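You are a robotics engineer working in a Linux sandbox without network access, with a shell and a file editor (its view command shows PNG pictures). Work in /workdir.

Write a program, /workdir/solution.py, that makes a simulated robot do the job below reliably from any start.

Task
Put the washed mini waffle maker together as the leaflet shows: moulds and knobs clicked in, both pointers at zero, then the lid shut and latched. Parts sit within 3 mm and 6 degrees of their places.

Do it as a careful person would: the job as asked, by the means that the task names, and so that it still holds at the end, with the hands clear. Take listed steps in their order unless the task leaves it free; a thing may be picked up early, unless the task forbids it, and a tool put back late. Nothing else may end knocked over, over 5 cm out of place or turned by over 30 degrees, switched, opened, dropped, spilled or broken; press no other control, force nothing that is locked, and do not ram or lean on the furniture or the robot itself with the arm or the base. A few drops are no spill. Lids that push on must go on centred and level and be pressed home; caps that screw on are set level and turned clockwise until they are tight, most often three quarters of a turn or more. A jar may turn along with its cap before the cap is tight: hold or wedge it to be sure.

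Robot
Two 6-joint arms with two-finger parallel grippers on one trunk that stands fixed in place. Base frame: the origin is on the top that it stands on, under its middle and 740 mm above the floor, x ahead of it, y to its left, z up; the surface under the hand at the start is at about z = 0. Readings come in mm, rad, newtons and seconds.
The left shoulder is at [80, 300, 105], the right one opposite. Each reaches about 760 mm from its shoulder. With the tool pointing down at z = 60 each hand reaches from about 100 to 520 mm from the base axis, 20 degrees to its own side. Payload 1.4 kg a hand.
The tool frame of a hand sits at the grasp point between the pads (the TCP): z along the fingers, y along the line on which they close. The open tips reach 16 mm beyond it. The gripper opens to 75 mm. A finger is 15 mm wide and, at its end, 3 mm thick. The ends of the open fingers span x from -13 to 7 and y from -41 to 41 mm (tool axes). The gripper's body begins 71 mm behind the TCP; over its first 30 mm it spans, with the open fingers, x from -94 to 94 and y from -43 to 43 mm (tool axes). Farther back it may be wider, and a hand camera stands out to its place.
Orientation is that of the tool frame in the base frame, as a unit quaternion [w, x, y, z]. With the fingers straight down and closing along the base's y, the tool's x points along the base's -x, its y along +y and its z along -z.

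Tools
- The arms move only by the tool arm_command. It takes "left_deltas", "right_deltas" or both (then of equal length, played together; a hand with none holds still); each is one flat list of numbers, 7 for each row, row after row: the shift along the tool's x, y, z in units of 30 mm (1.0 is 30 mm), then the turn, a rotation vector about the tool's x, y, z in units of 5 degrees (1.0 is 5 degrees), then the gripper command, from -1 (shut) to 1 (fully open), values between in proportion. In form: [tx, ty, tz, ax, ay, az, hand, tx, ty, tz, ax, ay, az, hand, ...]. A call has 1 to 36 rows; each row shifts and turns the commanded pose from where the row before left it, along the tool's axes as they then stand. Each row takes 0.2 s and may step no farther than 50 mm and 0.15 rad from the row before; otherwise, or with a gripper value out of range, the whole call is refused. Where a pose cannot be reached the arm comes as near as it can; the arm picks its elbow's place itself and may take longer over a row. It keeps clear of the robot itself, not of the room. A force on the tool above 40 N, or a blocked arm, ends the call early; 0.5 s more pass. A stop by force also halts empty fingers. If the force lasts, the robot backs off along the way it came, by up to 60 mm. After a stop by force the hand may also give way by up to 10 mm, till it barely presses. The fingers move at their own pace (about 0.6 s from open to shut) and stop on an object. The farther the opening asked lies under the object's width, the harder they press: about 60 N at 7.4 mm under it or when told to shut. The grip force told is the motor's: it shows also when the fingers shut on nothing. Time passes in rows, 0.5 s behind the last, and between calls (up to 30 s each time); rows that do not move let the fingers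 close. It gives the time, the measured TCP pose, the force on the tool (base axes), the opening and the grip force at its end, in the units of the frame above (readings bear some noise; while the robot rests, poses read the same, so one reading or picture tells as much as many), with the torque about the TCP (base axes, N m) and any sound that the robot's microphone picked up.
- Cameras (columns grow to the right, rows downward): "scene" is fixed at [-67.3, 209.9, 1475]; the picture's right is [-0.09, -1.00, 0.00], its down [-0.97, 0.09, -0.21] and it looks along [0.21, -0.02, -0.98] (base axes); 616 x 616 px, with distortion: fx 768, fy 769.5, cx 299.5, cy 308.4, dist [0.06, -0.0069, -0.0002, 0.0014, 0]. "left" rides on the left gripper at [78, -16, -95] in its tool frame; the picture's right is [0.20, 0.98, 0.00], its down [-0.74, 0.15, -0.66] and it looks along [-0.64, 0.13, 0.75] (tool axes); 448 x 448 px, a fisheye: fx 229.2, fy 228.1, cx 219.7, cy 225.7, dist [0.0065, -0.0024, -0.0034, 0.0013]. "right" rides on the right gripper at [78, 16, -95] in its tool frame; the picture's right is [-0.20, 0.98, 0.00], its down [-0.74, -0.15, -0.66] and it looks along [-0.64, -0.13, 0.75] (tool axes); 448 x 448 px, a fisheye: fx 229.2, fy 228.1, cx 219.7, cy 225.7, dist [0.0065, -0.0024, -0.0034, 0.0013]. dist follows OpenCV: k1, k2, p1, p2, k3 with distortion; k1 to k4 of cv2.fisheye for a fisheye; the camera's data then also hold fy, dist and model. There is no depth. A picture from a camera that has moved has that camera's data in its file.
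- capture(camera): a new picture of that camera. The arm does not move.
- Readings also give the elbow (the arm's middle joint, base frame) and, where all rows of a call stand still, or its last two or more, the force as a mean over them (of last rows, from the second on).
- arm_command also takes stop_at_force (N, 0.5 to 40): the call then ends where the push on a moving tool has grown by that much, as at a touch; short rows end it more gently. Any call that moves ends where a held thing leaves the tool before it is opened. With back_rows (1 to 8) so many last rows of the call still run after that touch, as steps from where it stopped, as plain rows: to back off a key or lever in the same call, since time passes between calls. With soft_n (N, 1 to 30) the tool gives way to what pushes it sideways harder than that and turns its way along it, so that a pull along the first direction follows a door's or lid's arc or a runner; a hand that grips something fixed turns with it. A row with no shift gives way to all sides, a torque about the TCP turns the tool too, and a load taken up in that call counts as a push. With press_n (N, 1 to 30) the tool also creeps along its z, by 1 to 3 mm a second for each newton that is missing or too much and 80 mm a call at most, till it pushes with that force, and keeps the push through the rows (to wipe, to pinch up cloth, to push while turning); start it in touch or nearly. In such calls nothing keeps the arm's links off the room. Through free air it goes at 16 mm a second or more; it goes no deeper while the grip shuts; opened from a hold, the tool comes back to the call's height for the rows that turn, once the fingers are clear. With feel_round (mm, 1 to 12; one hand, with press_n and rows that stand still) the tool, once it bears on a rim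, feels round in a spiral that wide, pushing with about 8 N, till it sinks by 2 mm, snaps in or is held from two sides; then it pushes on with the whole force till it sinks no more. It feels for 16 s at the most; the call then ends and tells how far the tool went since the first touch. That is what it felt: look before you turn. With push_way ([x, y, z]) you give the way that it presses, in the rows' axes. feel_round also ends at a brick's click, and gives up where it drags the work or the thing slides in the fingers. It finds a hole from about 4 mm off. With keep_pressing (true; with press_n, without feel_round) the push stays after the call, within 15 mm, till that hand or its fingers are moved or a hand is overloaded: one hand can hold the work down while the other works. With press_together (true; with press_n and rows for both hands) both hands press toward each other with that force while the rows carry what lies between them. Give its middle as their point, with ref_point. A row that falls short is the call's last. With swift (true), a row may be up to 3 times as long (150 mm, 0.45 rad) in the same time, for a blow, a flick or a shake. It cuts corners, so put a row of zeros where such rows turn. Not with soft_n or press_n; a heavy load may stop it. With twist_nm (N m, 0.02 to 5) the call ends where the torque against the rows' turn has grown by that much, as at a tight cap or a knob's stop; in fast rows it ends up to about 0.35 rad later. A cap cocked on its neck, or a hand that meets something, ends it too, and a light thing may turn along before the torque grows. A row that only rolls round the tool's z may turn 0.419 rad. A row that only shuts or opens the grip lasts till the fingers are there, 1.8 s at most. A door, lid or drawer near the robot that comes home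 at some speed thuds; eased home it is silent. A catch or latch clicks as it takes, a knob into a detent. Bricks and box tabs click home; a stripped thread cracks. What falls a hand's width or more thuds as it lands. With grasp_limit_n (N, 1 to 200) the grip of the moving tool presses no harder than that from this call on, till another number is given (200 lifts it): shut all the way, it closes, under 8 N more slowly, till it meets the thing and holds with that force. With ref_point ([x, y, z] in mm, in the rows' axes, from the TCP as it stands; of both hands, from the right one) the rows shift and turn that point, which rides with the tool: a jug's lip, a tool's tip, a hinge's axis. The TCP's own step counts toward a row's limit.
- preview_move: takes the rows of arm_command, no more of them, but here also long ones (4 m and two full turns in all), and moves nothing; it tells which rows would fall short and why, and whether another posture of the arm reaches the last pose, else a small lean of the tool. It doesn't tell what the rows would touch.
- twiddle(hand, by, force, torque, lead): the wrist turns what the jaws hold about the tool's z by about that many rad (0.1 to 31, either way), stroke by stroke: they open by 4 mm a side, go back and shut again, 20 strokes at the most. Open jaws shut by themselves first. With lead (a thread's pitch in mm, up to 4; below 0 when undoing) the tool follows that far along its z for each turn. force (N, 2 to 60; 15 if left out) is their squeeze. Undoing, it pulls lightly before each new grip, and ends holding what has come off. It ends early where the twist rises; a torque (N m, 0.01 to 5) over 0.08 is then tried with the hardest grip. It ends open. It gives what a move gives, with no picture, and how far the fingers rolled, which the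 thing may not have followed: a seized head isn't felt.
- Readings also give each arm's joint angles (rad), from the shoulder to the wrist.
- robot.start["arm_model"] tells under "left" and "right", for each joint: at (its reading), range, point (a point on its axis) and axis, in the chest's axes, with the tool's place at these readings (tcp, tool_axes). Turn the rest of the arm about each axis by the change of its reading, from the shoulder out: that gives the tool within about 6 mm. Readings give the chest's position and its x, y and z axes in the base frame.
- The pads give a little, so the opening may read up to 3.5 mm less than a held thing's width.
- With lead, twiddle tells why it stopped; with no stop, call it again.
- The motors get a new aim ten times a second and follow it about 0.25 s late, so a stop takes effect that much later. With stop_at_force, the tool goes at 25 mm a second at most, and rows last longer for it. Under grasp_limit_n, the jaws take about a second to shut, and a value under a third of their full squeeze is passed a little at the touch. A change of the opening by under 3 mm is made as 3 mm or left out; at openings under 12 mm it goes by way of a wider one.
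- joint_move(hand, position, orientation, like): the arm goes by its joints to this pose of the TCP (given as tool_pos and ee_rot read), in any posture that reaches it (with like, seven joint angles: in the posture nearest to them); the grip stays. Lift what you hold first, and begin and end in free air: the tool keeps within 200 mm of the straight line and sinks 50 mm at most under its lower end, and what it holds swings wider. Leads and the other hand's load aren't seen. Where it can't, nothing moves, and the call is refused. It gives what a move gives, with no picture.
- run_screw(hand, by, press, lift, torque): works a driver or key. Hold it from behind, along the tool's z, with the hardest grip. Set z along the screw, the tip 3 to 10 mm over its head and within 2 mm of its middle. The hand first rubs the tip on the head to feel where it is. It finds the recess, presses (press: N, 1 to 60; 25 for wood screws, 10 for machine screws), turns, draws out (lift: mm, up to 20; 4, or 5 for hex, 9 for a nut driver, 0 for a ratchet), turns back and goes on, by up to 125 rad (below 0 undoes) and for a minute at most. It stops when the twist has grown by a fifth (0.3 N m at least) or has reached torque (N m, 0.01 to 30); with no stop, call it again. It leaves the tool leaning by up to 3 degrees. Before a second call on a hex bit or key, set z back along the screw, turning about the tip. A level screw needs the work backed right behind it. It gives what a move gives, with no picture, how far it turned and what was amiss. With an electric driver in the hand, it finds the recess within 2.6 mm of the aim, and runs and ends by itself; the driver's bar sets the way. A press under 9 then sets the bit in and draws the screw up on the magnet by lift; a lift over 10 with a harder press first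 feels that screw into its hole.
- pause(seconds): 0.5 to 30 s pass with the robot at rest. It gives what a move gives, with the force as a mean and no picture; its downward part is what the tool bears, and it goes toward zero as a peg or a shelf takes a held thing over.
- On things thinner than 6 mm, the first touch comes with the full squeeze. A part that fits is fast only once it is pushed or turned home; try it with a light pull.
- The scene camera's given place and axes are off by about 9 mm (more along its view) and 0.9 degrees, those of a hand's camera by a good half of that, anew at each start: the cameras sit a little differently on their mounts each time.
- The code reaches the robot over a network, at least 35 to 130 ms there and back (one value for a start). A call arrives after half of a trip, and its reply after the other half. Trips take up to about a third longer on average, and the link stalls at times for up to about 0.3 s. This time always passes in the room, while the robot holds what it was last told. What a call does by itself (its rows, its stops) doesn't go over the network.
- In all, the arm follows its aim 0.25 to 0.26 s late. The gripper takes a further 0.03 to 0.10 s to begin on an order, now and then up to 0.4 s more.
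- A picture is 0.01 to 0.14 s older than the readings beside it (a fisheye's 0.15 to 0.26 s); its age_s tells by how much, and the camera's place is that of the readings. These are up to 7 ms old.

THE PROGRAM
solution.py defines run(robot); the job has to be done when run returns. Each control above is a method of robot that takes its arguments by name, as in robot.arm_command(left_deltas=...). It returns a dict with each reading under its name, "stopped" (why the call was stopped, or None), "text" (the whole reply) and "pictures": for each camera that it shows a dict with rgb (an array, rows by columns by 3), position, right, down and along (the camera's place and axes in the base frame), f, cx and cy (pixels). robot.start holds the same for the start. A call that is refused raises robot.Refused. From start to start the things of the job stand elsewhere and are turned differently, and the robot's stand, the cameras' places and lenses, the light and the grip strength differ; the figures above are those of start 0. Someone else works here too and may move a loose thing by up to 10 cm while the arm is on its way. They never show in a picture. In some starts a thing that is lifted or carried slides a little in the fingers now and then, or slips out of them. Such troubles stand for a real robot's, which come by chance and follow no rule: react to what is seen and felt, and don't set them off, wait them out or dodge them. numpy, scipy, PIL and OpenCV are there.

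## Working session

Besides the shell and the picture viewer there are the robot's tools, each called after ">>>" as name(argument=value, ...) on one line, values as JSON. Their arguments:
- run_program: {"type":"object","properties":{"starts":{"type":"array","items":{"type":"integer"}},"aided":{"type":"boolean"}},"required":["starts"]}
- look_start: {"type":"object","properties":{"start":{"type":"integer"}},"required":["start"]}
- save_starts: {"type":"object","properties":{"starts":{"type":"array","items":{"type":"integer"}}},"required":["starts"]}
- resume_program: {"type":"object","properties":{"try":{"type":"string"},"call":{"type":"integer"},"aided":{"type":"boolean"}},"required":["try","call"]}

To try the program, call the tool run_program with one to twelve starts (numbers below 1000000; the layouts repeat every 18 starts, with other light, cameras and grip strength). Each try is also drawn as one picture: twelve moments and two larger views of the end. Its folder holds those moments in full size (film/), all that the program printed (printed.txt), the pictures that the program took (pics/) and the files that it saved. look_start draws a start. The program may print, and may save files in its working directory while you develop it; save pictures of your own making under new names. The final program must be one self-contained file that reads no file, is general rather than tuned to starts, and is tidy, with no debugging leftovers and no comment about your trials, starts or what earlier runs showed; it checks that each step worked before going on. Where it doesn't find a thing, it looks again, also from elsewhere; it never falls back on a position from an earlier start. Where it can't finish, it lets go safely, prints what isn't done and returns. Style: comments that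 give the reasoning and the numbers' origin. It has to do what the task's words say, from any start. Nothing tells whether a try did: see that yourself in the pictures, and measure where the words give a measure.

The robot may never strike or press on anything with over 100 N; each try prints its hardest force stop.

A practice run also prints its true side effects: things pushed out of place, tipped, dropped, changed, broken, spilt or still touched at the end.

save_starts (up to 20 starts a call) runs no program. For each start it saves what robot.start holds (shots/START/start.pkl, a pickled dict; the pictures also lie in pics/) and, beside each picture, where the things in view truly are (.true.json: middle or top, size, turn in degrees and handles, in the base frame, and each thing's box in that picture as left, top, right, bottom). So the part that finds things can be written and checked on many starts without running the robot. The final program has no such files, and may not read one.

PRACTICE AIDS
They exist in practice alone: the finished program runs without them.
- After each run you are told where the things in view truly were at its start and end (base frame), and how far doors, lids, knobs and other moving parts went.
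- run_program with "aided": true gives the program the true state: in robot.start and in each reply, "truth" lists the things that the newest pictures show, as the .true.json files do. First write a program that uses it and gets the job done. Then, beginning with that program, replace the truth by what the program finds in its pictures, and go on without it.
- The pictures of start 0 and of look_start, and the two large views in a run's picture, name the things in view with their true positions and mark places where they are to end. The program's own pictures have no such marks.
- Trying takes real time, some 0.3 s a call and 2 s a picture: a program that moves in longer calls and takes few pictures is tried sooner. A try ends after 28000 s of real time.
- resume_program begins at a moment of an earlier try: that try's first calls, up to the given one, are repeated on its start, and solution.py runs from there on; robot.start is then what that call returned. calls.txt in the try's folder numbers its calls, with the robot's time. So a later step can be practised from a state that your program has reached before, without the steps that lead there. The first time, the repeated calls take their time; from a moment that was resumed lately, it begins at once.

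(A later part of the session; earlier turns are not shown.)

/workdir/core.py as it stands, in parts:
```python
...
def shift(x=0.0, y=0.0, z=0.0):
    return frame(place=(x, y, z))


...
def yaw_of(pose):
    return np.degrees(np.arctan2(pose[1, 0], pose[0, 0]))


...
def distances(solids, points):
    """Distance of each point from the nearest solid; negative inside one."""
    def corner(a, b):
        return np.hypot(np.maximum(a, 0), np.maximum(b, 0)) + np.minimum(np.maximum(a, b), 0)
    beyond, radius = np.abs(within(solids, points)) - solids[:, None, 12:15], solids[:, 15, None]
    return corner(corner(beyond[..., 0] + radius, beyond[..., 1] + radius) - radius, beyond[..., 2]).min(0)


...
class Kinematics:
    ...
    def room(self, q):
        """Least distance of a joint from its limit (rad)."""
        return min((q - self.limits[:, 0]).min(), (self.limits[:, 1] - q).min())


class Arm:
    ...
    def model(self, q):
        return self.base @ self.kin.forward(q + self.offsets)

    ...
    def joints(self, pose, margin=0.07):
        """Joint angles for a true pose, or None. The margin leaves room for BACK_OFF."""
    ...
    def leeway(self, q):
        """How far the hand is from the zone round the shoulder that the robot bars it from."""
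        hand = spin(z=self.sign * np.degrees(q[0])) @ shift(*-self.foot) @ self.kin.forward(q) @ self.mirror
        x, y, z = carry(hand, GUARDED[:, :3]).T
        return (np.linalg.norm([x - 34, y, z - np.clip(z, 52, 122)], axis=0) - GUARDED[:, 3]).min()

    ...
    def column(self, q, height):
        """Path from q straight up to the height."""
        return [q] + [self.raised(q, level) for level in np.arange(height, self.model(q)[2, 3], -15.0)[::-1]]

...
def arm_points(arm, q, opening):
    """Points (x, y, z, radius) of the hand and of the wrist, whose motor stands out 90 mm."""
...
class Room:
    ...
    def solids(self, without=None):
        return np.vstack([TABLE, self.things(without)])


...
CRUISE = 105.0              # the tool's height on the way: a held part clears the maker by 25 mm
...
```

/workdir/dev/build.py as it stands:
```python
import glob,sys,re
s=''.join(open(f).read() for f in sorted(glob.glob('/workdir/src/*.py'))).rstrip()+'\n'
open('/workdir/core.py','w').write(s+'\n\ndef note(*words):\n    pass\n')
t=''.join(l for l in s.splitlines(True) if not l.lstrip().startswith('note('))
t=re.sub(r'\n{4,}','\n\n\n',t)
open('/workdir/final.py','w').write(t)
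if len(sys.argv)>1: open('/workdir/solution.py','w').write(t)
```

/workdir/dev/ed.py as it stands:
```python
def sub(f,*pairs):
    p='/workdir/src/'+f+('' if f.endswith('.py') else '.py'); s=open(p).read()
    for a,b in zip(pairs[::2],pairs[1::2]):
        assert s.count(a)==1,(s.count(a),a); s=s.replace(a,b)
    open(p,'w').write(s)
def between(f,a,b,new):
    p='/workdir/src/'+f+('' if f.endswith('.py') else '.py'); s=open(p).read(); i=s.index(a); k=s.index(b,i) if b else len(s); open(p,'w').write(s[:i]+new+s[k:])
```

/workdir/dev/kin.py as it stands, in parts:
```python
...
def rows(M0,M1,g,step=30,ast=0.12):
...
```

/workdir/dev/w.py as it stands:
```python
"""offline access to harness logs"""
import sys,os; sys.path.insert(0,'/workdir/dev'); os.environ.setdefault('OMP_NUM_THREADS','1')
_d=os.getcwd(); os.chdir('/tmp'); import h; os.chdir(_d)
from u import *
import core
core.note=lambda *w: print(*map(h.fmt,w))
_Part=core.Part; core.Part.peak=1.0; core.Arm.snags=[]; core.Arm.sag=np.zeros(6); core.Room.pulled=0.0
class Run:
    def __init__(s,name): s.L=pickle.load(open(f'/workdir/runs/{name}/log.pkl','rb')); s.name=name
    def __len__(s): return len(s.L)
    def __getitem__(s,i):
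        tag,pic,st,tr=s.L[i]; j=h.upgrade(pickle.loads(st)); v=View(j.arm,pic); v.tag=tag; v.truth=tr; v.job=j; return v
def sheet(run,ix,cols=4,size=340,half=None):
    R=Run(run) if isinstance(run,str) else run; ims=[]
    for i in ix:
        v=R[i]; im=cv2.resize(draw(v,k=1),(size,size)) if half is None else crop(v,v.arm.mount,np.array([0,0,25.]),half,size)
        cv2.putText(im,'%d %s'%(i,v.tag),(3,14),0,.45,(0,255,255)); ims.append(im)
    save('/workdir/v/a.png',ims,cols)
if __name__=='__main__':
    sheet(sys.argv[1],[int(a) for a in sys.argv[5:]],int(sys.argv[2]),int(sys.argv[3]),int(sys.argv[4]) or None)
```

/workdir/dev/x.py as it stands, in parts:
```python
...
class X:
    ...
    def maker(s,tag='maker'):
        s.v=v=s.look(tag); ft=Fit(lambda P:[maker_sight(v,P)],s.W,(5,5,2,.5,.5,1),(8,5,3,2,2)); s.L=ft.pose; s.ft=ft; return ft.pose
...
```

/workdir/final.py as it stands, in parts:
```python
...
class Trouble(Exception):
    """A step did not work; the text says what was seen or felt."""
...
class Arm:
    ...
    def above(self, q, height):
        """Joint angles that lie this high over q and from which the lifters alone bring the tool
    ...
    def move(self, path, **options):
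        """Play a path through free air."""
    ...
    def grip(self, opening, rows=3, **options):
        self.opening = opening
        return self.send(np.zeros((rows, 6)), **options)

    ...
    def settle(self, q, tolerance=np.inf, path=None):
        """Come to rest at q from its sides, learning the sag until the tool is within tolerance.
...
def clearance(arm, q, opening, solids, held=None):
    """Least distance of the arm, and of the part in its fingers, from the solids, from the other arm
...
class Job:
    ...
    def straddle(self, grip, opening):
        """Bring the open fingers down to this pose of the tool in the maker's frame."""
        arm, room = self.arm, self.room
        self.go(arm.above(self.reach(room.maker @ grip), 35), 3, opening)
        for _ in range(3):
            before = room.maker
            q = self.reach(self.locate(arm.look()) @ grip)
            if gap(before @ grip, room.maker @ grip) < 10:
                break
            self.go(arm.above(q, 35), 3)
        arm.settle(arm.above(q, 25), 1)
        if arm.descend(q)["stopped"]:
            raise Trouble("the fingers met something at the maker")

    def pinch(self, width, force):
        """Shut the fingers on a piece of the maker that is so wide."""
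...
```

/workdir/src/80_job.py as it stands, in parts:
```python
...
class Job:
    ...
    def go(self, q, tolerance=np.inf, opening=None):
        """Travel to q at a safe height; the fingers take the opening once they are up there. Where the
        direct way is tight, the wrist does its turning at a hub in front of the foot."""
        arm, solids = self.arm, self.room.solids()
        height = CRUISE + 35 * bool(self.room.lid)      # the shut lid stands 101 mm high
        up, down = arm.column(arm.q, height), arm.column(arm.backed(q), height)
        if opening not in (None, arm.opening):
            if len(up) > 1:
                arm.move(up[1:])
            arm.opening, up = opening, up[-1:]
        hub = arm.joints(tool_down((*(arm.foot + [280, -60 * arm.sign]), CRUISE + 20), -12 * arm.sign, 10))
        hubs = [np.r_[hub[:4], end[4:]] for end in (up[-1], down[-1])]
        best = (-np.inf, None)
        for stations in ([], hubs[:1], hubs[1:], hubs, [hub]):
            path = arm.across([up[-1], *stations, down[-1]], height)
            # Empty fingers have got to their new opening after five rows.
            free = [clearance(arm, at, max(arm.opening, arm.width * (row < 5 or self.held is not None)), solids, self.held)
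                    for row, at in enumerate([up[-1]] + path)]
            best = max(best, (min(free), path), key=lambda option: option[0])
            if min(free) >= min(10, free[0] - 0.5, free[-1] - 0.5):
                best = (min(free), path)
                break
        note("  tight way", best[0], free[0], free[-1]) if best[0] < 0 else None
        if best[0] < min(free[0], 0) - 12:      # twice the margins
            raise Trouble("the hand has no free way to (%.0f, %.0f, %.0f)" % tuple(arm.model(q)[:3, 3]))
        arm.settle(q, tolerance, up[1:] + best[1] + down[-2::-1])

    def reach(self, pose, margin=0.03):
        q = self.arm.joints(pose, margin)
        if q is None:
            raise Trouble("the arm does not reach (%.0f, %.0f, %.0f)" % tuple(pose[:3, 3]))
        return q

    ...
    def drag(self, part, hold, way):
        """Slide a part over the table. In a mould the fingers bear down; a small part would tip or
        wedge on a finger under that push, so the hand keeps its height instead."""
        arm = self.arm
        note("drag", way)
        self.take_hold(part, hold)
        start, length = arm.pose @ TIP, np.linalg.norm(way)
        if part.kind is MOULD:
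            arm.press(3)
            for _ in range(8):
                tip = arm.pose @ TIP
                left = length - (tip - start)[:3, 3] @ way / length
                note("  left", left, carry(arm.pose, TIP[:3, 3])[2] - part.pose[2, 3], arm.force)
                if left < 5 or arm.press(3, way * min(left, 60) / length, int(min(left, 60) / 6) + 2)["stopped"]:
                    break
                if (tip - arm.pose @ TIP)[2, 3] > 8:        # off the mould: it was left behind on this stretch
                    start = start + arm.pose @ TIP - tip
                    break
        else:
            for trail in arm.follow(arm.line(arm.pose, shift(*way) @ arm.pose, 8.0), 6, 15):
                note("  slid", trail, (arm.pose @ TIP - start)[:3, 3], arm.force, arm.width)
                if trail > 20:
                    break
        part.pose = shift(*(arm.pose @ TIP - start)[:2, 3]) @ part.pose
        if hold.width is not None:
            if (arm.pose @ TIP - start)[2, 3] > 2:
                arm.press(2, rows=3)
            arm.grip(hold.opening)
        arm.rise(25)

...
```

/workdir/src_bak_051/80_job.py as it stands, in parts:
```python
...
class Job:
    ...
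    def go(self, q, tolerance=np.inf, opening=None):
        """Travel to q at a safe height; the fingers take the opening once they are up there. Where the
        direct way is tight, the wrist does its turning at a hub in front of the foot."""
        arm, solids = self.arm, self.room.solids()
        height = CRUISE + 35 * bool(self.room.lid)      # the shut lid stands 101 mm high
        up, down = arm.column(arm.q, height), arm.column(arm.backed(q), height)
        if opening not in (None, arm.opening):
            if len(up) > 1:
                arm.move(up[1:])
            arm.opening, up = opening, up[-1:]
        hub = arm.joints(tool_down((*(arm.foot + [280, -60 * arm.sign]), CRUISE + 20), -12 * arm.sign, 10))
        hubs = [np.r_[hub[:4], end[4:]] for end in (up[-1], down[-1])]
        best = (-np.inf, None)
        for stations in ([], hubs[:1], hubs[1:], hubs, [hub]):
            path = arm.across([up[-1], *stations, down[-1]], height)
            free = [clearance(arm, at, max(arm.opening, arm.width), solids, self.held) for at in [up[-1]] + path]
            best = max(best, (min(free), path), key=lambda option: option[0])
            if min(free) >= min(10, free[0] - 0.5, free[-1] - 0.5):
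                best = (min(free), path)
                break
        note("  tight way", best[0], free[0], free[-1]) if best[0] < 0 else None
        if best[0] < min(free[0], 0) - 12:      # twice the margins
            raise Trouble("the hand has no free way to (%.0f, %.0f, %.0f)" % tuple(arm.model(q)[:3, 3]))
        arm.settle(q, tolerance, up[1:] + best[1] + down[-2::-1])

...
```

```bash
cd /workdir; sed -n 135,303p src/70_plan.py; grep -n -B3 -A8 -E "TROUBLE|tight" runs/057_start168/notes.txt | cut -c1-200 | head -90
```

```text
    Opened wider, the one finger only hooks it, but reaches up to 30 mm nearer to the foot."""
    kind = part.kind
    for lean, swing, roll in itertools.product(range(-36, 37, 6), (0, 30, -30), range(-105, 106, 15)):
        turn = tool_down((0, 0, 0), azimuth + swing - yaw_of(part.pose), lean) @ spin(z=roll)
        along_wall = abs(turn[2, 1]) < 0.2 and (kind.round or abs(turn[0, 1]) > 0.95)
        for side, opening in itertools.product((1, -1), (20, 36, 60)[not along_wall:]):
            finger = (FINGERTIP + [0, opening / 2, 0]) * [1, side, 1]
            inner, outer = carry(turn, finger), carry(turn, finger * [1, -1, 1])
            tips = inner[inner[:, 2] < inner[:, 2].min() + 7]
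            middle, play = (tips.max(0) + tips.min(0)) / 2, kind.half - 1.2 - np.ptp(tips, axis=0)[:2] / 2
            for end in () if play.min() < 0.5 + kind.round else (0,) if kind.round else (0, 1, -1):
                place = [0, end * (play[1] - 2), kind.height - 3.5] - middle
                if distances(part.solid()[None], carry(part.pose, outer + place)).min() > 4:
                    yield Hold(abs(lean) + abs(swing) / 10 + 15 * abs(end) + 2 * opening - 20,
                               part.pose @ shift(*place) @ turn, opening, 0 if opening == 20 else None, part.pose)


def pinches(part):
    """Ways to pinch a part from outside. A long one may be pinched askew and off its middle, as
    long as the pads, 24 mm wide, stay short of its end: on a corner they would squeeze it out."""
    kind, play = part.kind, max(part.kind.half[1] - 14, 0)
    spots = ([(0, heading, 0) for heading in range(0, 360, 15)] if kind.round else
             [(side * (play - abs(askew) / 2), heading, askew) for side, heading, askew in
              itertools.product((0, 1, -1), (90, 270), range(-32, 33, 8)) if abs(askew) <= 2 * play])
    for (y, heading, askew), pitch, tilt in itertools.product(spots, range(-36, 43, 6), (0, 10, -10)):
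        opening = 2 * kind.half[0] / np.cos(np.radians(askew)) + 24 * abs(np.tan(np.radians(askew))) + 12
        higher = max(opening / 2 * abs(np.sin(np.radians(tilt))) - 3, -1.5)     # for the lower finger's sake
        spot = part.pose @ shift(0, y) @ spin(z=askew)
        if opening <= 75:
            yield Hold(abs(pitch) + 2 * abs(askew) + 2 * abs(tilt) + abs(y) / 3,
                       spot @ shift(z=max(higher, kind.height - 27)) @ spin(z=heading) @ spin(x=tilt) @ grasp(0, pitch),
                       opening, 2 * kind.half[0], spot @ shift(0, -y))


def holds(arm, room, part, to_lift=False):
    """The best ways to get hold of a part that no grasp suits. Since it needn't fit a seat, the hand
    may lean far, but the maker must not hide the part from the camera."""
    azimuth, options = polar(arm, part.pose[:3, 3])[1], [] if part.kind is MOULD else list(pinches(part))
    if not to_lift and part.kind in (MOULD, TROUGH, CUP):
        options += (pokes if part.kind is MOULD else dips)(part, azimuth)
    solids, blockers, good = room.solids(without=part), np.array(room.maker_solids()), []
    rim = part.outline() + [0, 0, part.kind.height]
    for hold in sorted(options, key=lambda hold: hold.cost):
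        if len(good) >= 25 and hold.cost > good[0].cost:
            break
        unseen = hidden(blockers, carry(hold.pose, arm.mount[:3, 3]) + [0, 0, 22], rim).mean()
        hold.cost += np.inf if unseen > 0.5 else 80 * unseen + posture_cost(arm, hold.pose, hold.opening, solids)
        good = sorted(good + [hold] * int(hold.cost < np.inf), key=lambda hold: hold.cost)
    return good[:25]


def plan_drag(arm, room, part, good, taker):
    """The shortest way to slide a part to where good(part) holds, in easy reach of the arm that is to
    take it: the hold and the shift; or None. A part close to that arm's foot may be drawn just a little
    way, to where there are more ways to take it."""
    others, things, ways = room.solids(without=part), room.things(without=part), holds(arm, room, part)
    radius, azimuth = polar(taker, part.pose[:3, 3])
    rim = part.outline() + [0, 0, part.kind.height / 2]
    now = min(distances(things, rim).min(), 4) - 0.5
    swings = sorted(range(-165, 181, 15), key=abs)
    whole = [(length, swing, False) for length in range(40, 241, 25) for swing in swings]
    short = [(length, swing, True) for length in (45, 35, 25) for swing in swings[:7] if radius < 125]
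    for length, swing, any_place in whole + short:
        heading = np.radians(azimuth + swing + 180 * (radius > 300))
        way = length * np.array([np.cos(heading), np.sin(heading), 0])
        shares = np.linspace(0, 1, length // 15 + 1)[1:]
        x, y, _ = part.pose[:3, 3] + way
        if (not (any_place or 160 < polar(taker, np.array([x, y]))[0] < 500) or y < room.rightmost - 10 or
                distances(things, rim + way).min() < 12 or
                min(distances(things, rim + way * share).min() for share in shares) < now or
                part.kind.round and room.in_the_way(Part(part.kind, shift(*way) @ part.pose))):
            continue
        for hold in ways:
            if all(posture_cost(arm, shift(*way * share) @ hold.pose, hold.opening, others) < np.inf for share in shares):
                if any_place or good(Part(part.kind, shift(*way) @ hold.squared)):
                    return hold, way
                break
    return None


def free_spot(arm, room, held, opening, without=None):
    """A pose of the tool at which the held part stands on a free and handy spot of the table, or None."""
    solids, things = room.solids(without), room.things(without)
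    for space, radius, azimuth in itertools.product((30, 18, 8), (300, 350, 250, 400, 200, 450), range(-10, -76, -8)):
        options = []
        for yaw in range(0, 360, 15):
            there = Part(held.kind, flat(*arm.foot, azimuth) @ flat(radius, 0, yaw))
            if (there.pose[1, 3] > room.rightmost - 10 and not room.in_the_way(there) and
                    distances(things, there.outline() + [0, 0, 5]).min() > space):
                options.append((posture_cost(arm, there.pose @ inv(held.pose), opening, solids), yaw, there.pose))
        if options and min(options)[0] < 30:
            return min(options)[2] @ inv(held.pose)
    return None


def rightings(arm, room, part, instead_of):
    """The ways to give a fallen part a quarter turn toward upright, best first: the hold, and the part in
    the fingers as it is to be set down. The hand leans one way to take it and the other way to set it down,
    as far as the table allows. The turn may stop short where the part then tips the rest of the way."""
    kind, (x, y), ways = part.kind, part.kind.half, []
    solids, opening = room.solids(without=instead_of), min(2 * y + 12, 75)
    turns = range(0, 360, kind.period or 15) if kind.righted.fallen else (0,)
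    back, ahead = (42, 54) if x > 20 else (36, 42)      # a mould that is set on its edge keeps the hand high
    for turn, heading, pitch in () if room.overhangs(part) else itertools.product(turns, (0, 180), range(-36, 43, 6)):
        angle = min(90, back + pitch if heading else ahead - pitch)
        if angle > np.degrees(np.arctan2(2 * x, kind.height)) + 8:
            tips = (max(x - 14, 0), 0, max(3.5 + 5 * abs(np.sin(np.radians(pitch))), kind.height - 20))
            grip = tool_down(tips, heading, pitch) @ inv(TIP)
            pose = part.pose @ spin(z=turn) @ grip
            ways.append((Hold(90 - angle + posture_cost(arm, pose, opening, solids), pose, opening, 2 * y, part.pose),
                         Part(kind.righted, inv(kind.quarter_turn(angle) @ grip))))
    return sorted((way for way in ways if way[0].cost < np.inf), key=lambda way: way[0].cost)


def handle_grasp(angle, pitch, skew=0.0):
    """The tool's pose in the maker's frame when it pinches the sides of the lid's handle, which
    swivels between the pads as the lid rises by angle."""
    return hinged(angle) @ shift(0, -285, 26) @ spin(z=-skew) @ tool_down((0, 0, 0), 90, pitch + angle) @ shift(1, 0, -6)


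def plan_lid(arm, room):
    """Angle, pitch and skew of handle_grasp along the lid's way, as far as the hand has room.
    High up the wrist can't point straight down, so the pads have to stand askew on the handle;
    the pitches are chosen, by dynamic programming, to keep that skew small."""
    ways = {4: (0.0, [])}
    for angle in np.r_[0:169:6, 172, 175, 177, 179, 180]:
        solids, longer = np.array(room.fixed + room.maker_solids(angle)[:-2]), {}
        for pitch in range(-28, 45, 2 if angle > 160 else 4):
            options = [(cost + (pitch - before) ** 2, way) for before, (cost, way) in ways.items()
                       if abs(pitch - before) <= 8]
            for skew in range(0, 27, 2) if options else ():
                q = arm.joints(room.maker @ handle_grasp(angle, pitch, skew), 0.04)
                if q is not None:
                    if clearance(arm, q, 42, solids) > (-5 if angle > 160 else 2):
                        longer[pitch] = (min(options)[0] + skew ** 2, min(options)[1] + [(angle, pitch, skew)])
                    break
        if not longer:
            break
        ways = longer
    way = np.array(min(ways.values())[1], float).reshape(-1, 3)
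    if not len(way):
        raise Trouble("the fingers have no room at the lid's handle")
    way[1:, 2] = gaussian_filter1d(maximum_filter1d(way[:, 2], 3), 1.0)[1:]
    return way


def flap_grasp(angle, heading, pitch):
    """The tool's pose in the maker's frame when its tips pinch the sides of the latch's flap."""
    return tool_down(carry(LATCH @ spin(y=angle), (-25, 0, 2)), heading, pitch) @ shift(-2, 0, -10)


def flap_push(angle, heading, tilt):
    """The tool's pose when the side of the shut fingers, 10 mm above their ends, lies against the
    flap's outer corner."""
    turn = spin(y=-tilt) @ tool_down((0, 0, 0), heading) @ shift(-2, 0, -6)
    section = carry(turn, [(x, y, 6) for x in (-13, 7) for y in (-4.5, 4.5)])
    return shift(*carry(LATCH @ spin(y=angle), (-30.5, 0, -1.5)) - [section[:, 0].max(), 0, 0]) @ turn


def first_clear(arm, room, pose_of, angles, choices, opening):
    """The first of the choices with which the arm has room at all these angles of the flap."""
    solids = np.array([TABLE] + room.fixed + room.maker_solids()[:-1] +
                      [part.solid(room.maker) for part in room.seated if part.kind.period == 360])
    for choice in choices:
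        path = [arm.joints(room.maker @ pose_of(angle, *choice)) for angle in angles]
        if all(q is not None and clearance(arm, q, opening, solids) > -1.5 and arm.leeway(q) > 20 for q in path):
            return choice
    raise Trouble("the hand has no room at the latch")

195-363 p69   lies drip trough on its side [ 57.8 467.1] 2.14 0.05
196-363 p69   lies drip trough upside down [ 57.8 467.1] 2.14 0.05
197-365 p70 drip trough [-84.   0.] from [ 97.8 380.4] cost 86.35 pitch 20.00
198:366 p70   tight way -22.39 2.05 -22.39
199:366 p70 TROUBLE the hand has no free way to (97, 387, 44)
200-370 p71 drag [38.3 81.4  0. ]
201-370 p71 hold drip trough [ 97.7 380.2] 34.00 22 lean 10.00 cost 41.62
202-372 p71   TEXT arm_command left hand out of reach, approached as far as the arm can: row 9 (row 9: the arm would meet the robot's body; short by 7.0 mm and 0.0 rad)
203:373 p71 TROUBLE the hand stays 25 mm from its aim
204-380 p72 drag [38.2 81.5  0. ]
205-380 p72 hold drip trough [ 97.7 380.4] 20 0 lean 6.00 cost 87.95
206-387 p73   refit 0.91 29 [ 0.9  1.4 -0.4 -0.  -0.  -0. ]
207-390 p73   came down [1.3 0.2 2.7] [2, 3]
208-391 p73   gripped 2.20
209-392 p73   slid 5.98 [2.1 0.6 0.7] [-3.  -4.1 -1.2] 2.00
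210-393 p73   slid 4.71 [5.8 8.  1.1] [-3.2 -3.3  1.1] 2.00
211-394 p73   slid 3.38 [ 8.6 16.   1.3] [-2.3 -3.8  1.9] 2.00
--
219-402 p73   slid 3.31 [34.1 70.   1.5] [-3.7 -4.6  6.5] 2.00
220-403 p73   slid 2.68 [36.9 77.8  1.5] [-3.9 -4.9  6.5] 2.00
221-406 p73   TEXT arm_command the left forearm leant on something, up to 5 N
222:409 p73   tight way -8.93 -8.93 41.51
223-411 p74 drip trough [-84.   0.] from [140.  466.1] cost 2.57 pitch 5.00
224-414 p75   refit 0.80 41 [1.8 0.8 0.3 0.  0.  0.6]
225-416 p75   came down [-1.1 -0.5  1.7] [1, 2]
226-417 p75   gripped 67.50 [-1.1  0.   1.7  0.3 -0.4  0. ]
227-419 p76   held 0.67 30 4 [ 0.2  0.   1.5  0.1  0.2 -0.6]
228-419 p76   maker 0.71 384 [-0.7 -0.2 -0.   0.  -0.1  0. ]
229-421 p77   held 0.71 32 4 [ 0.1  0.   2.7  0.1  1.6 -0.6]
230-421 p77   maker 0.67 371 [-0.2  0.4 -0.   0.1 -0.1  0.1]
```

```bash
cd /workdir; grep -n -E "maker |^[0-9]+ p[0-9]+ maker|pull|TEXT" runs/057_start168/notes.txt | awk '{print}' | cut -c1-150 | awk 'NR<400' | grep -v -E "maker 0\.[0-9]+ [0-9]+ \[ ?-?[0-2]\.[0-9]? +-?[0-2]\.[0-9]? " | head -40; grep -l "leant" runs/05*/notes.txt runs/04[4-9]*/notes.txt | wc -l; grep -h "leant" runs/05*/notes.txt | cut -c1-150 | head -30
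```

```text
1:2 p-1   TEXT arm_command left joints allow a turn about the tool's z of: [2.094, -2.094]
2:3 p-1   TEXT capture taken
5:39 p18 maker [362.9 448.9] 7.01 wall 636.00
13:52 p22   maker 1.00 88 [ 3.1  0.7 -0.3 -0.3 -0.4 -0.2]
202:372 p71   TEXT arm_command left hand out of reach, approached as far as the arm can: row 9 (row 9: the arm would meet the robot's body; short by 7
221:406 p73   TEXT arm_command the left forearm leant on something, up to 5 N
365:611 p120   FINAL mini waffle maker [353.0, 433.0, 28.0] tilt 0 yaw -83.00
382:614 p121   maker 0.69 179 [-3.6  0.4 -1.1 -0.2 -0.1  0.2]
1
406 p73   TEXT arm_command the left forearm leant on something, up to 5 N
```

```bash
cd /workdir; awk '$2+0>=0' runs/057_start168/calls.txt | grep -E " (39[0-9]|40[0-9]|41[01])(\.[0-9]+)? " | tail -22 | cut -c1-250; head -3 runs/057_start168/calls.txt | cut -c1-200; cat > dev/t168.py <<'E'
from w import *
R=Run('057_start168'); v=R[73]; j=v.job; arm,room=j.arm,j.room
print('maker',room.maker[:2,3],yaw_of(room.maker),'wall',room.wall, arm.q.round(2), arm.pose[:3,3].round())
S=room.solids()
pose=shift(36.9,77.8,-22)@arm.pose
q=arm.joints(pose,0); print(q.round(2))
for nm,qq in [('q',q),('up30',arm.joints(shift(z=30)@pose,0))]+[('col',x) for x in arm.column(q,CRUISE)]:
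  for op in (20,75):
    P=arm_points(arm,qq,op); d=distances(S,P[:,:3])-P[:,3]; d[:280]+=50*0
    k=np.argsort(d)[:1]; print(nm,op,qq.round(2),arm.model(qq)[:3,3].round(),round(d.min(),1),P[d.argmin()].round(),d.argmin(),len(P),'ring',d[298:].round(),arm.leeway(qq).round())
E
cd dev; python t168.py
```

```text
179 394.1 s arm_command
180 394.2 s capture
181 396.6 s arm_command
182 399.0 s arm_command
183 399.1 s capture
184 401.5 s arm_command
185 403.9 s arm_command
186 406.1 s arm_command
187 407.6 s arm_command
188 409.2 s arm_command
189 410.8 s arm_command
1 0.8 s joint_move
2 4.2 s arm_command
3 4.2 s capture
maker [365.32 450.22] 6.857773248732615 wall 635.996869576059 [-1.44 -0.49  2.51  1.04  1.48  0.58] [105. 405.  44.]
[-1.33 -0.09  2.33  0.81  1.49  0.7 ]
q 20 [-1.33 -0.09  2.33  0.81  1.49  0.7 ] [142. 482.  22.] 5.1 [133. 472.   5.   0.] 5 311 ring [ 77.  55.  64.  12.  15.  21.  26.  28.  24.  18.  13.  68. 174.] 100.0
q 75 [-1.33 -0.09  2.33  0.81  1.49  0.7 ] [142. 482.  22.] 2.8 [108. 463.   3.   0.] 5 311 ring [ 77.  55.  64.  12.  15.  21.  26.  28.  24.  18.  13.  68. 174.] 100.0
up30 20 [-1.33 -0.14  2.24  0.95  1.49  0.7 ] [142. 482.  52.] 11.7 [105. 614. 222.   6.] 301 311 ring [ 77.  81.  89.  12.  15.  21.  27.  28.  24.  18.  13.  68. 186.] 100.0
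up30 75 [-1.33 -0.14  2.24  0.95  1.49  0.7 ] [142. 482.  52.] 11.7 [105. 614. 222.   6.] 301 311 ring [ 77.  81.  89.  12.  15.  21.  27.  28.  24.  18.  13.  68. 186.] 100.0
col 20 [-1.33 -0.09  2.33  0.81  1.49  0.7 ] [142. 482.  22.] 5.1 [133. 472.   5.   0.] 5 311 ring [ 77.  55.  64.  12.  15.  21.  26.  28.  24.  18.  13.  68. 174.] 100.0
col 75 [-1.33 -0.09  2.33  0.81  1.49  0.7 ] [142. 482.  22.] 2.8 [108. 463.   3.   0.] 5 311 ring [ 77.  55.  64.  12.  15.  21.  26.  28.  24.  18.  13.  68. 174.] 100.0
col 20 [-1.33 -0.11  2.31  0.85  1.49  0.7 ] [142. 482.  30.] 11.7 [105. 614. 200.   6.] 301 311 ring [ 77.  61.  70.  12.  15.  21.  26.  28.  24.  18.  13.  68. 177.] 100.0
col 75 [-1.33 -0.11  2.31  0.85  1.49  0.7 ] [142. 482.  30.] 10.7 [108. 463.  11.   0.] 5 311 ring [ 77.  61.  70.  12.  15.  21.  26.  28.  24.  18.  13.  68. 177.] 100.0
col 20 [-1.33 -0.13  2.26  0.92  1.49  0.7 ] [142. 482.  45.] 11.7 [105. 614. 215.   6.] 301 311 ring [ 77.  74.  83.  12.  15.  21.  27.  28.  24.  18.  13.  68. 183.] 100.0
col 75 [-1.33 -0.13  2.26  0.92  1.49  0.7 ] [142. 482.  45.] 11.7 [105. 614. 215.   6.] 301 311 ring [ 77.  74.  83.  12.  15.  21.  27.  28.  24.  18.  13.  68. 183.] 100.0
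col 20 [-1.33 -0.15  2.22  0.98  1.49  0.7 ] [142. 482.  60.] 11.7 [105. 614. 230.   6.] 301 311 ring [ 77.  88.  96.  12.  15.  21.  27.  28.  24.  18.  13.  68. 189.] 100.0
col 75 [-1.33 -0.15  2.22  0.98  1.49  0.7 ] [142. 482.  60.] 11.7 [105. 614. 230.   6.] 301 311 ring [ 77.  88.  96.  12.  15.  21.  27.  28.  24.  18.  13.  68. 189.] 100.0
col 20 [-1.33 -0.16  2.17  1.04  1.49  0.7 ] [142. 482.  75.] 11.7 [105. 614. 245.   6.] 301 311 ring [ 77. 102. 110.  12.  15.  21.  27.  28.  24.  18.  13.  68. 196.] 101.0
col 75 [-1.33 -0.16  2.17  1.04  1.49  0.7 ] [142. 482.  75.] 11.7 [105. 614. 245.   6.] 301 311 ring [ 77. 102. 110.  12.  15.  21.  27.  28.  24.  18.  13.  68. 196.] 101.0
col 20 [-1.33 -0.17  2.11  1.11  1.49  0.7 ] [142. 482.  90.] 11.7 [105. 614. 260.   6.] 301 311 ring [ 77. 116. 124.  12.  15.  21.  27.  28.  24.  18.  13.  68. 197.] 103.0
col 75 [-1.33 -0.17  2.11  1.11  1.49  0.7 ] [142. 482.  90.] 11.7 [105. 614. 260.   6.] 301 311 ring [ 77. 116. 124.  12.  15.  21.  27.  28.  24.  18.  13.  68. 197.] 103.0
col 20 [-1.33 -0.18  2.06  1.17  1.49  0.7 ] [142. 482. 105.] 11.7 [105. 614. 275.   6.] 301 311 ring [ 77. 126. 138.  12.  15.  21.  27.  28.  24.  18.  13.  68. 198.] 106.0
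col 75 [-1.33 -0.18  2.06  1.17  1.49  0.7 ] [142. 482. 105.] 11.7 [105. 614. 275.   6.] 301 311 ring [ 77. 126. 138.  12.  15.  21.  27.  28.  24.  18.  13.  68. 198.] 106.0
```

```bash
cd /workdir; cp -r src src_bak_057; cat > dev/e1.py <<'E'
from ed import *
f='/workdir/src/80_job.py'
sub(f,'''        """Travel to q at a safe height; the fingers take the opening once they are up there. Where the
        direct way is tight, the wrist does its turning at a hub in front of the foot."""
''','''        """Travel to q at a safe height. The fingers narrow to the opening before the way across, or widen
        after it. Where the direct way is tight, the wrist does its turning at a hub in front of the foot."""
''','''        if opening not in (None, arm.opening):
            if len(up) > 1:
                arm.move(up[1:])
            arm.opening, up = opening, up[-1:]
''','''        opening = arm.opening if opening is None else opening
        if opening < arm.opening:
            if len(up) > 1:
                arm.move(up[1:])
            arm.grip(opening)
            up = up[-1:]
''','''            # Empty fingers have got to their new opening after five rows.
            free = [clearance(arm, at, max(arm.opening, arm.width * (row < 5 or self.held is not None)), solids, self.held)
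                    for row, at in enumerate([up[-1]] + path)]
''','''            free = [clearance(arm, at, max(arm.opening, arm.width), solids, self.held) for at in [up[-1]] + path]
''','''        arm.settle(q, tolerance, up[1:] + best[1] + down[-2::-1])
''','''        path = up[1:] + best[1]
        if opening > arm.opening:
            arm.move(path)
            arm.opening, path = opening, []
        arm.settle(q, tolerance, path + down[-2::-1])
''','''                if trail > 20:
                    break
''','''                if trail > 20:
                    break
            arm.move([(arm.q_aim + arm.q) / 2, arm.q])      # the command has run ahead of the hand
''')
f='/workdir/src/85_lid.py'
sub(f,'''        self.go(arm.above(self.reach(room.maker @ grip), 35), 3, opening)
        for _ in range(3):
''','''        arm.snags.append(room.maker @ grip)     # till it is reached; after a trouble another grasp is tried
        self.go(arm.above(self.reach(room.maker @ grip), 35), 3, opening)
        for _ in range(3):
''','''            raise Trouble("the fingers met something at the maker")
''','''            raise Trouble("the fingers met something at the maker")
        arm.snags.pop()
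''')
E
cd dev; python e1.py; python build.py; python lint.py ../final.py; cat ../solution.py; grep -n "snags" ../src/*.py | cut -c1-170
```

```text
undefined set() set() unused set() set() set()
import sys; sys.path.insert(0,'/workdir/dev')
from x3 import *
def run(robot): session(robot,whole)
../src/20_arm.py:89:        self.snags = []                     # poses that have been tried in vain
../src/70_plan.py:27:    if any(gap(pose, snag) < 12 and np.linalg.norm(to_six(inv(snag) @ pose)[3:]) < 0.35 for snag in arm.snags):
../src/80_job.py:308:                tried, arm.snags, self.parked.snags = [], [], []
../src/80_job.py:367:            arm.snags += [part.pose @ offset] * (not part.on_maker)
../src/80_job.py:374:        arm.snags.append(arm.pose)      # should the part stay where it is, another hold is tried next
../src/80_job.py:543:        arm.snags.append(arm.model(q))
../src/80_job.py:660:        troubled, self.arm.snags = False, []Traceback (most recent call last):
  File "/workdir/dev/e1.py", line 3, in <module>
    sub(f,'''        """Travel to q at a safe height; the fingers take the opening once they are up there. Where the
    ~~~^^^^^^^^^^^^^^^^^^^^^^^^^^^^^^^^^^^^^^^^^^^^^^^^^^^^^^^^^^^^^^^^^^^^^^^^^^^^^^^^^^^^^^^^^^^^^^^^^^^^^^^^^^^^^
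            direct way is tight, the wrist does its turning at a hub in front of the foot."""
            ^^^^^^^^^^^^^^^^^^^^^^^^^^^^^^^^^^^^^^^^^^^^^^^^^^^^^^^^^^^^^^^^^^^^^^^^^^^^^^^^^
    ...<26 lines>...
                arm.move([(arm.q_aim + arm.q) / 2, arm.q])      # the command has run ahead of the hand
                ^^^^^^^^^^^^^^^^^^^^^^^^^^^^^^^^^^^^^^^^^^^^^^^^^^^^^^^^^^^^^^^^^^^^^^^^^^^^^^^^^^^^^^^
    ''')
    ^^^^
  File "/workdir/dev/ed.py", line 2, in sub
    p='/workdir/src/'+f+('' if f.endswith('.py') else '.py'); s=open(p).read()
                                                                ~~~~^^^
FileNotFoundError: [Errno 2] No such file or directory: '/workdir/src//workdir/src/80_job.py'
```

```bash
cd /workdir/dev; sed -i "s#/workdir/src/80_job.py#80_job#; s#/workdir/src/85_lid.py#85_lid#" e1.py; python e1.py; python build.py x; python lint.py ../solution.py; diff -r ../src_bak_057 ../src; wc ../solution.py; awk 'length>125' ../solution.py; grep -n "note(" ../solution.py; head -50 ../solution.py
```

```text
undefined set() set() unused set() set() set()
diff -r ../src_bak_057/80_job.py ../src/80_job.py
29,30c29,30
<         """Travel to q at a safe height; the fingers take the opening once they are up there. Where the
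<         direct way is tight, the wrist does its turning at a hub in front of the foot."""
---
>         """Travel to q at a safe height. The fingers narrow to the opening before the way across, or widen
>         after it. Where the direct way is tight, the wrist does its turning at a hub in front of the foot."""
34c34,35
<         if opening not in (None, arm.opening):
---
>         opening = arm.opening if opening is None else opening
>         if opening < arm.opening:
37c38,39
<             arm.opening, up = opening, up[-1:]
---
>             arm.grip(opening)
>             up = up[-1:]
43,45c45
<             # Empty fingers have got to their new opening after five rows.
<             free = [clearance(arm, at, max(arm.opening, arm.width * (row < 5 or self.held is not None)), solids, self.held)
<                     for row, at in enumerate([up[-1]] + path)]
---
>             free = [clearance(arm, at, max(arm.opening, arm.width), solids, self.held) for at in [up[-1]] + path]
53c53,57
<         arm.settle(q, tolerance, up[1:] + best[1] + down[-2::-1])
---
>         path = up[1:] + best[1]
>         if opening > arm.opening:
>             arm.move(path)
>             arm.opening, path = opening, []
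>         arm.settle(q, tolerance, path + down[-2::-1])
450a455
>             arm.move([(arm.q_aim + arm.q) / 2, arm.q])      # the command has run ahead of the hand
diff -r ../src_bak_057/85_lid.py ../src/85_lid.py
5a6
>         arm.snags.append(room.maker @ grip)     # till it is reached; after a trouble another grasp is tried
15a17
>         arm.snags.pop()
  2545  18278 137482 ../solution.py
"""Put the mini waffle maker together as its leaflet shows, then shut and latch it.

The order is the leaflet's: four moulds in the base, four in the lid, two drip troughs, four corner
cups, the two knobs with their pointers at zero, the lid, the latch. The left arm does the work, as the
right one does not reach the maker; that one only slides over a mould that lies too far for the left.

The motors' readings are off by more than the seats' play of about 1 mm. So the hand's camera first
calibrates itself and the arm, and then measures each part, and each seat together with the held
part, from close above. A step counts as done when it is heard to click or is seen to sit right;
after a trouble the hand is freed, the place is looked over and the step is tried again. A part that
has fallen over is stood up again first.
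Sizes of the things and of the hand were measured in the cameras' pictures.
"""
import itertools

import cv2
import numpy as np
from scipy.ndimage import gaussian_filter1d, maximum_filter1d
from scipy.optimize import least_squares
from scipy.spatial.transform import Rotation


class Trouble(Exception):
    """A step did not work; the text says what was seen or felt."""


# --------------------------------------------------------------------------- geometry
# Poses are 4x4 matrices. Lengths are in mm; angles are in degrees unless marked as rad.

def rot(vector):
    """Rotation matrix of a rotation vector (rad)."""
    return cv2.Rodrigues(np.asarray(vector, float).reshape(3, 1))[0]


def frame(turn=np.eye(3), place=(0, 0, 0)):
    pose = np.eye(4)
    pose[:3, :3], pose[:3, 3] = turn, place
    return pose


def shift(x=0.0, y=0.0, z=0.0):
    return frame(place=(x, y, z))


def spin(x=0.0, y=0.0, z=0.0):
    return frame(rot(np.radians([x, y, z])))


def inv(pose):
    return frame(pose[:3, :3].T, -pose[:3, :3].T @ pose[:3, 3])
```

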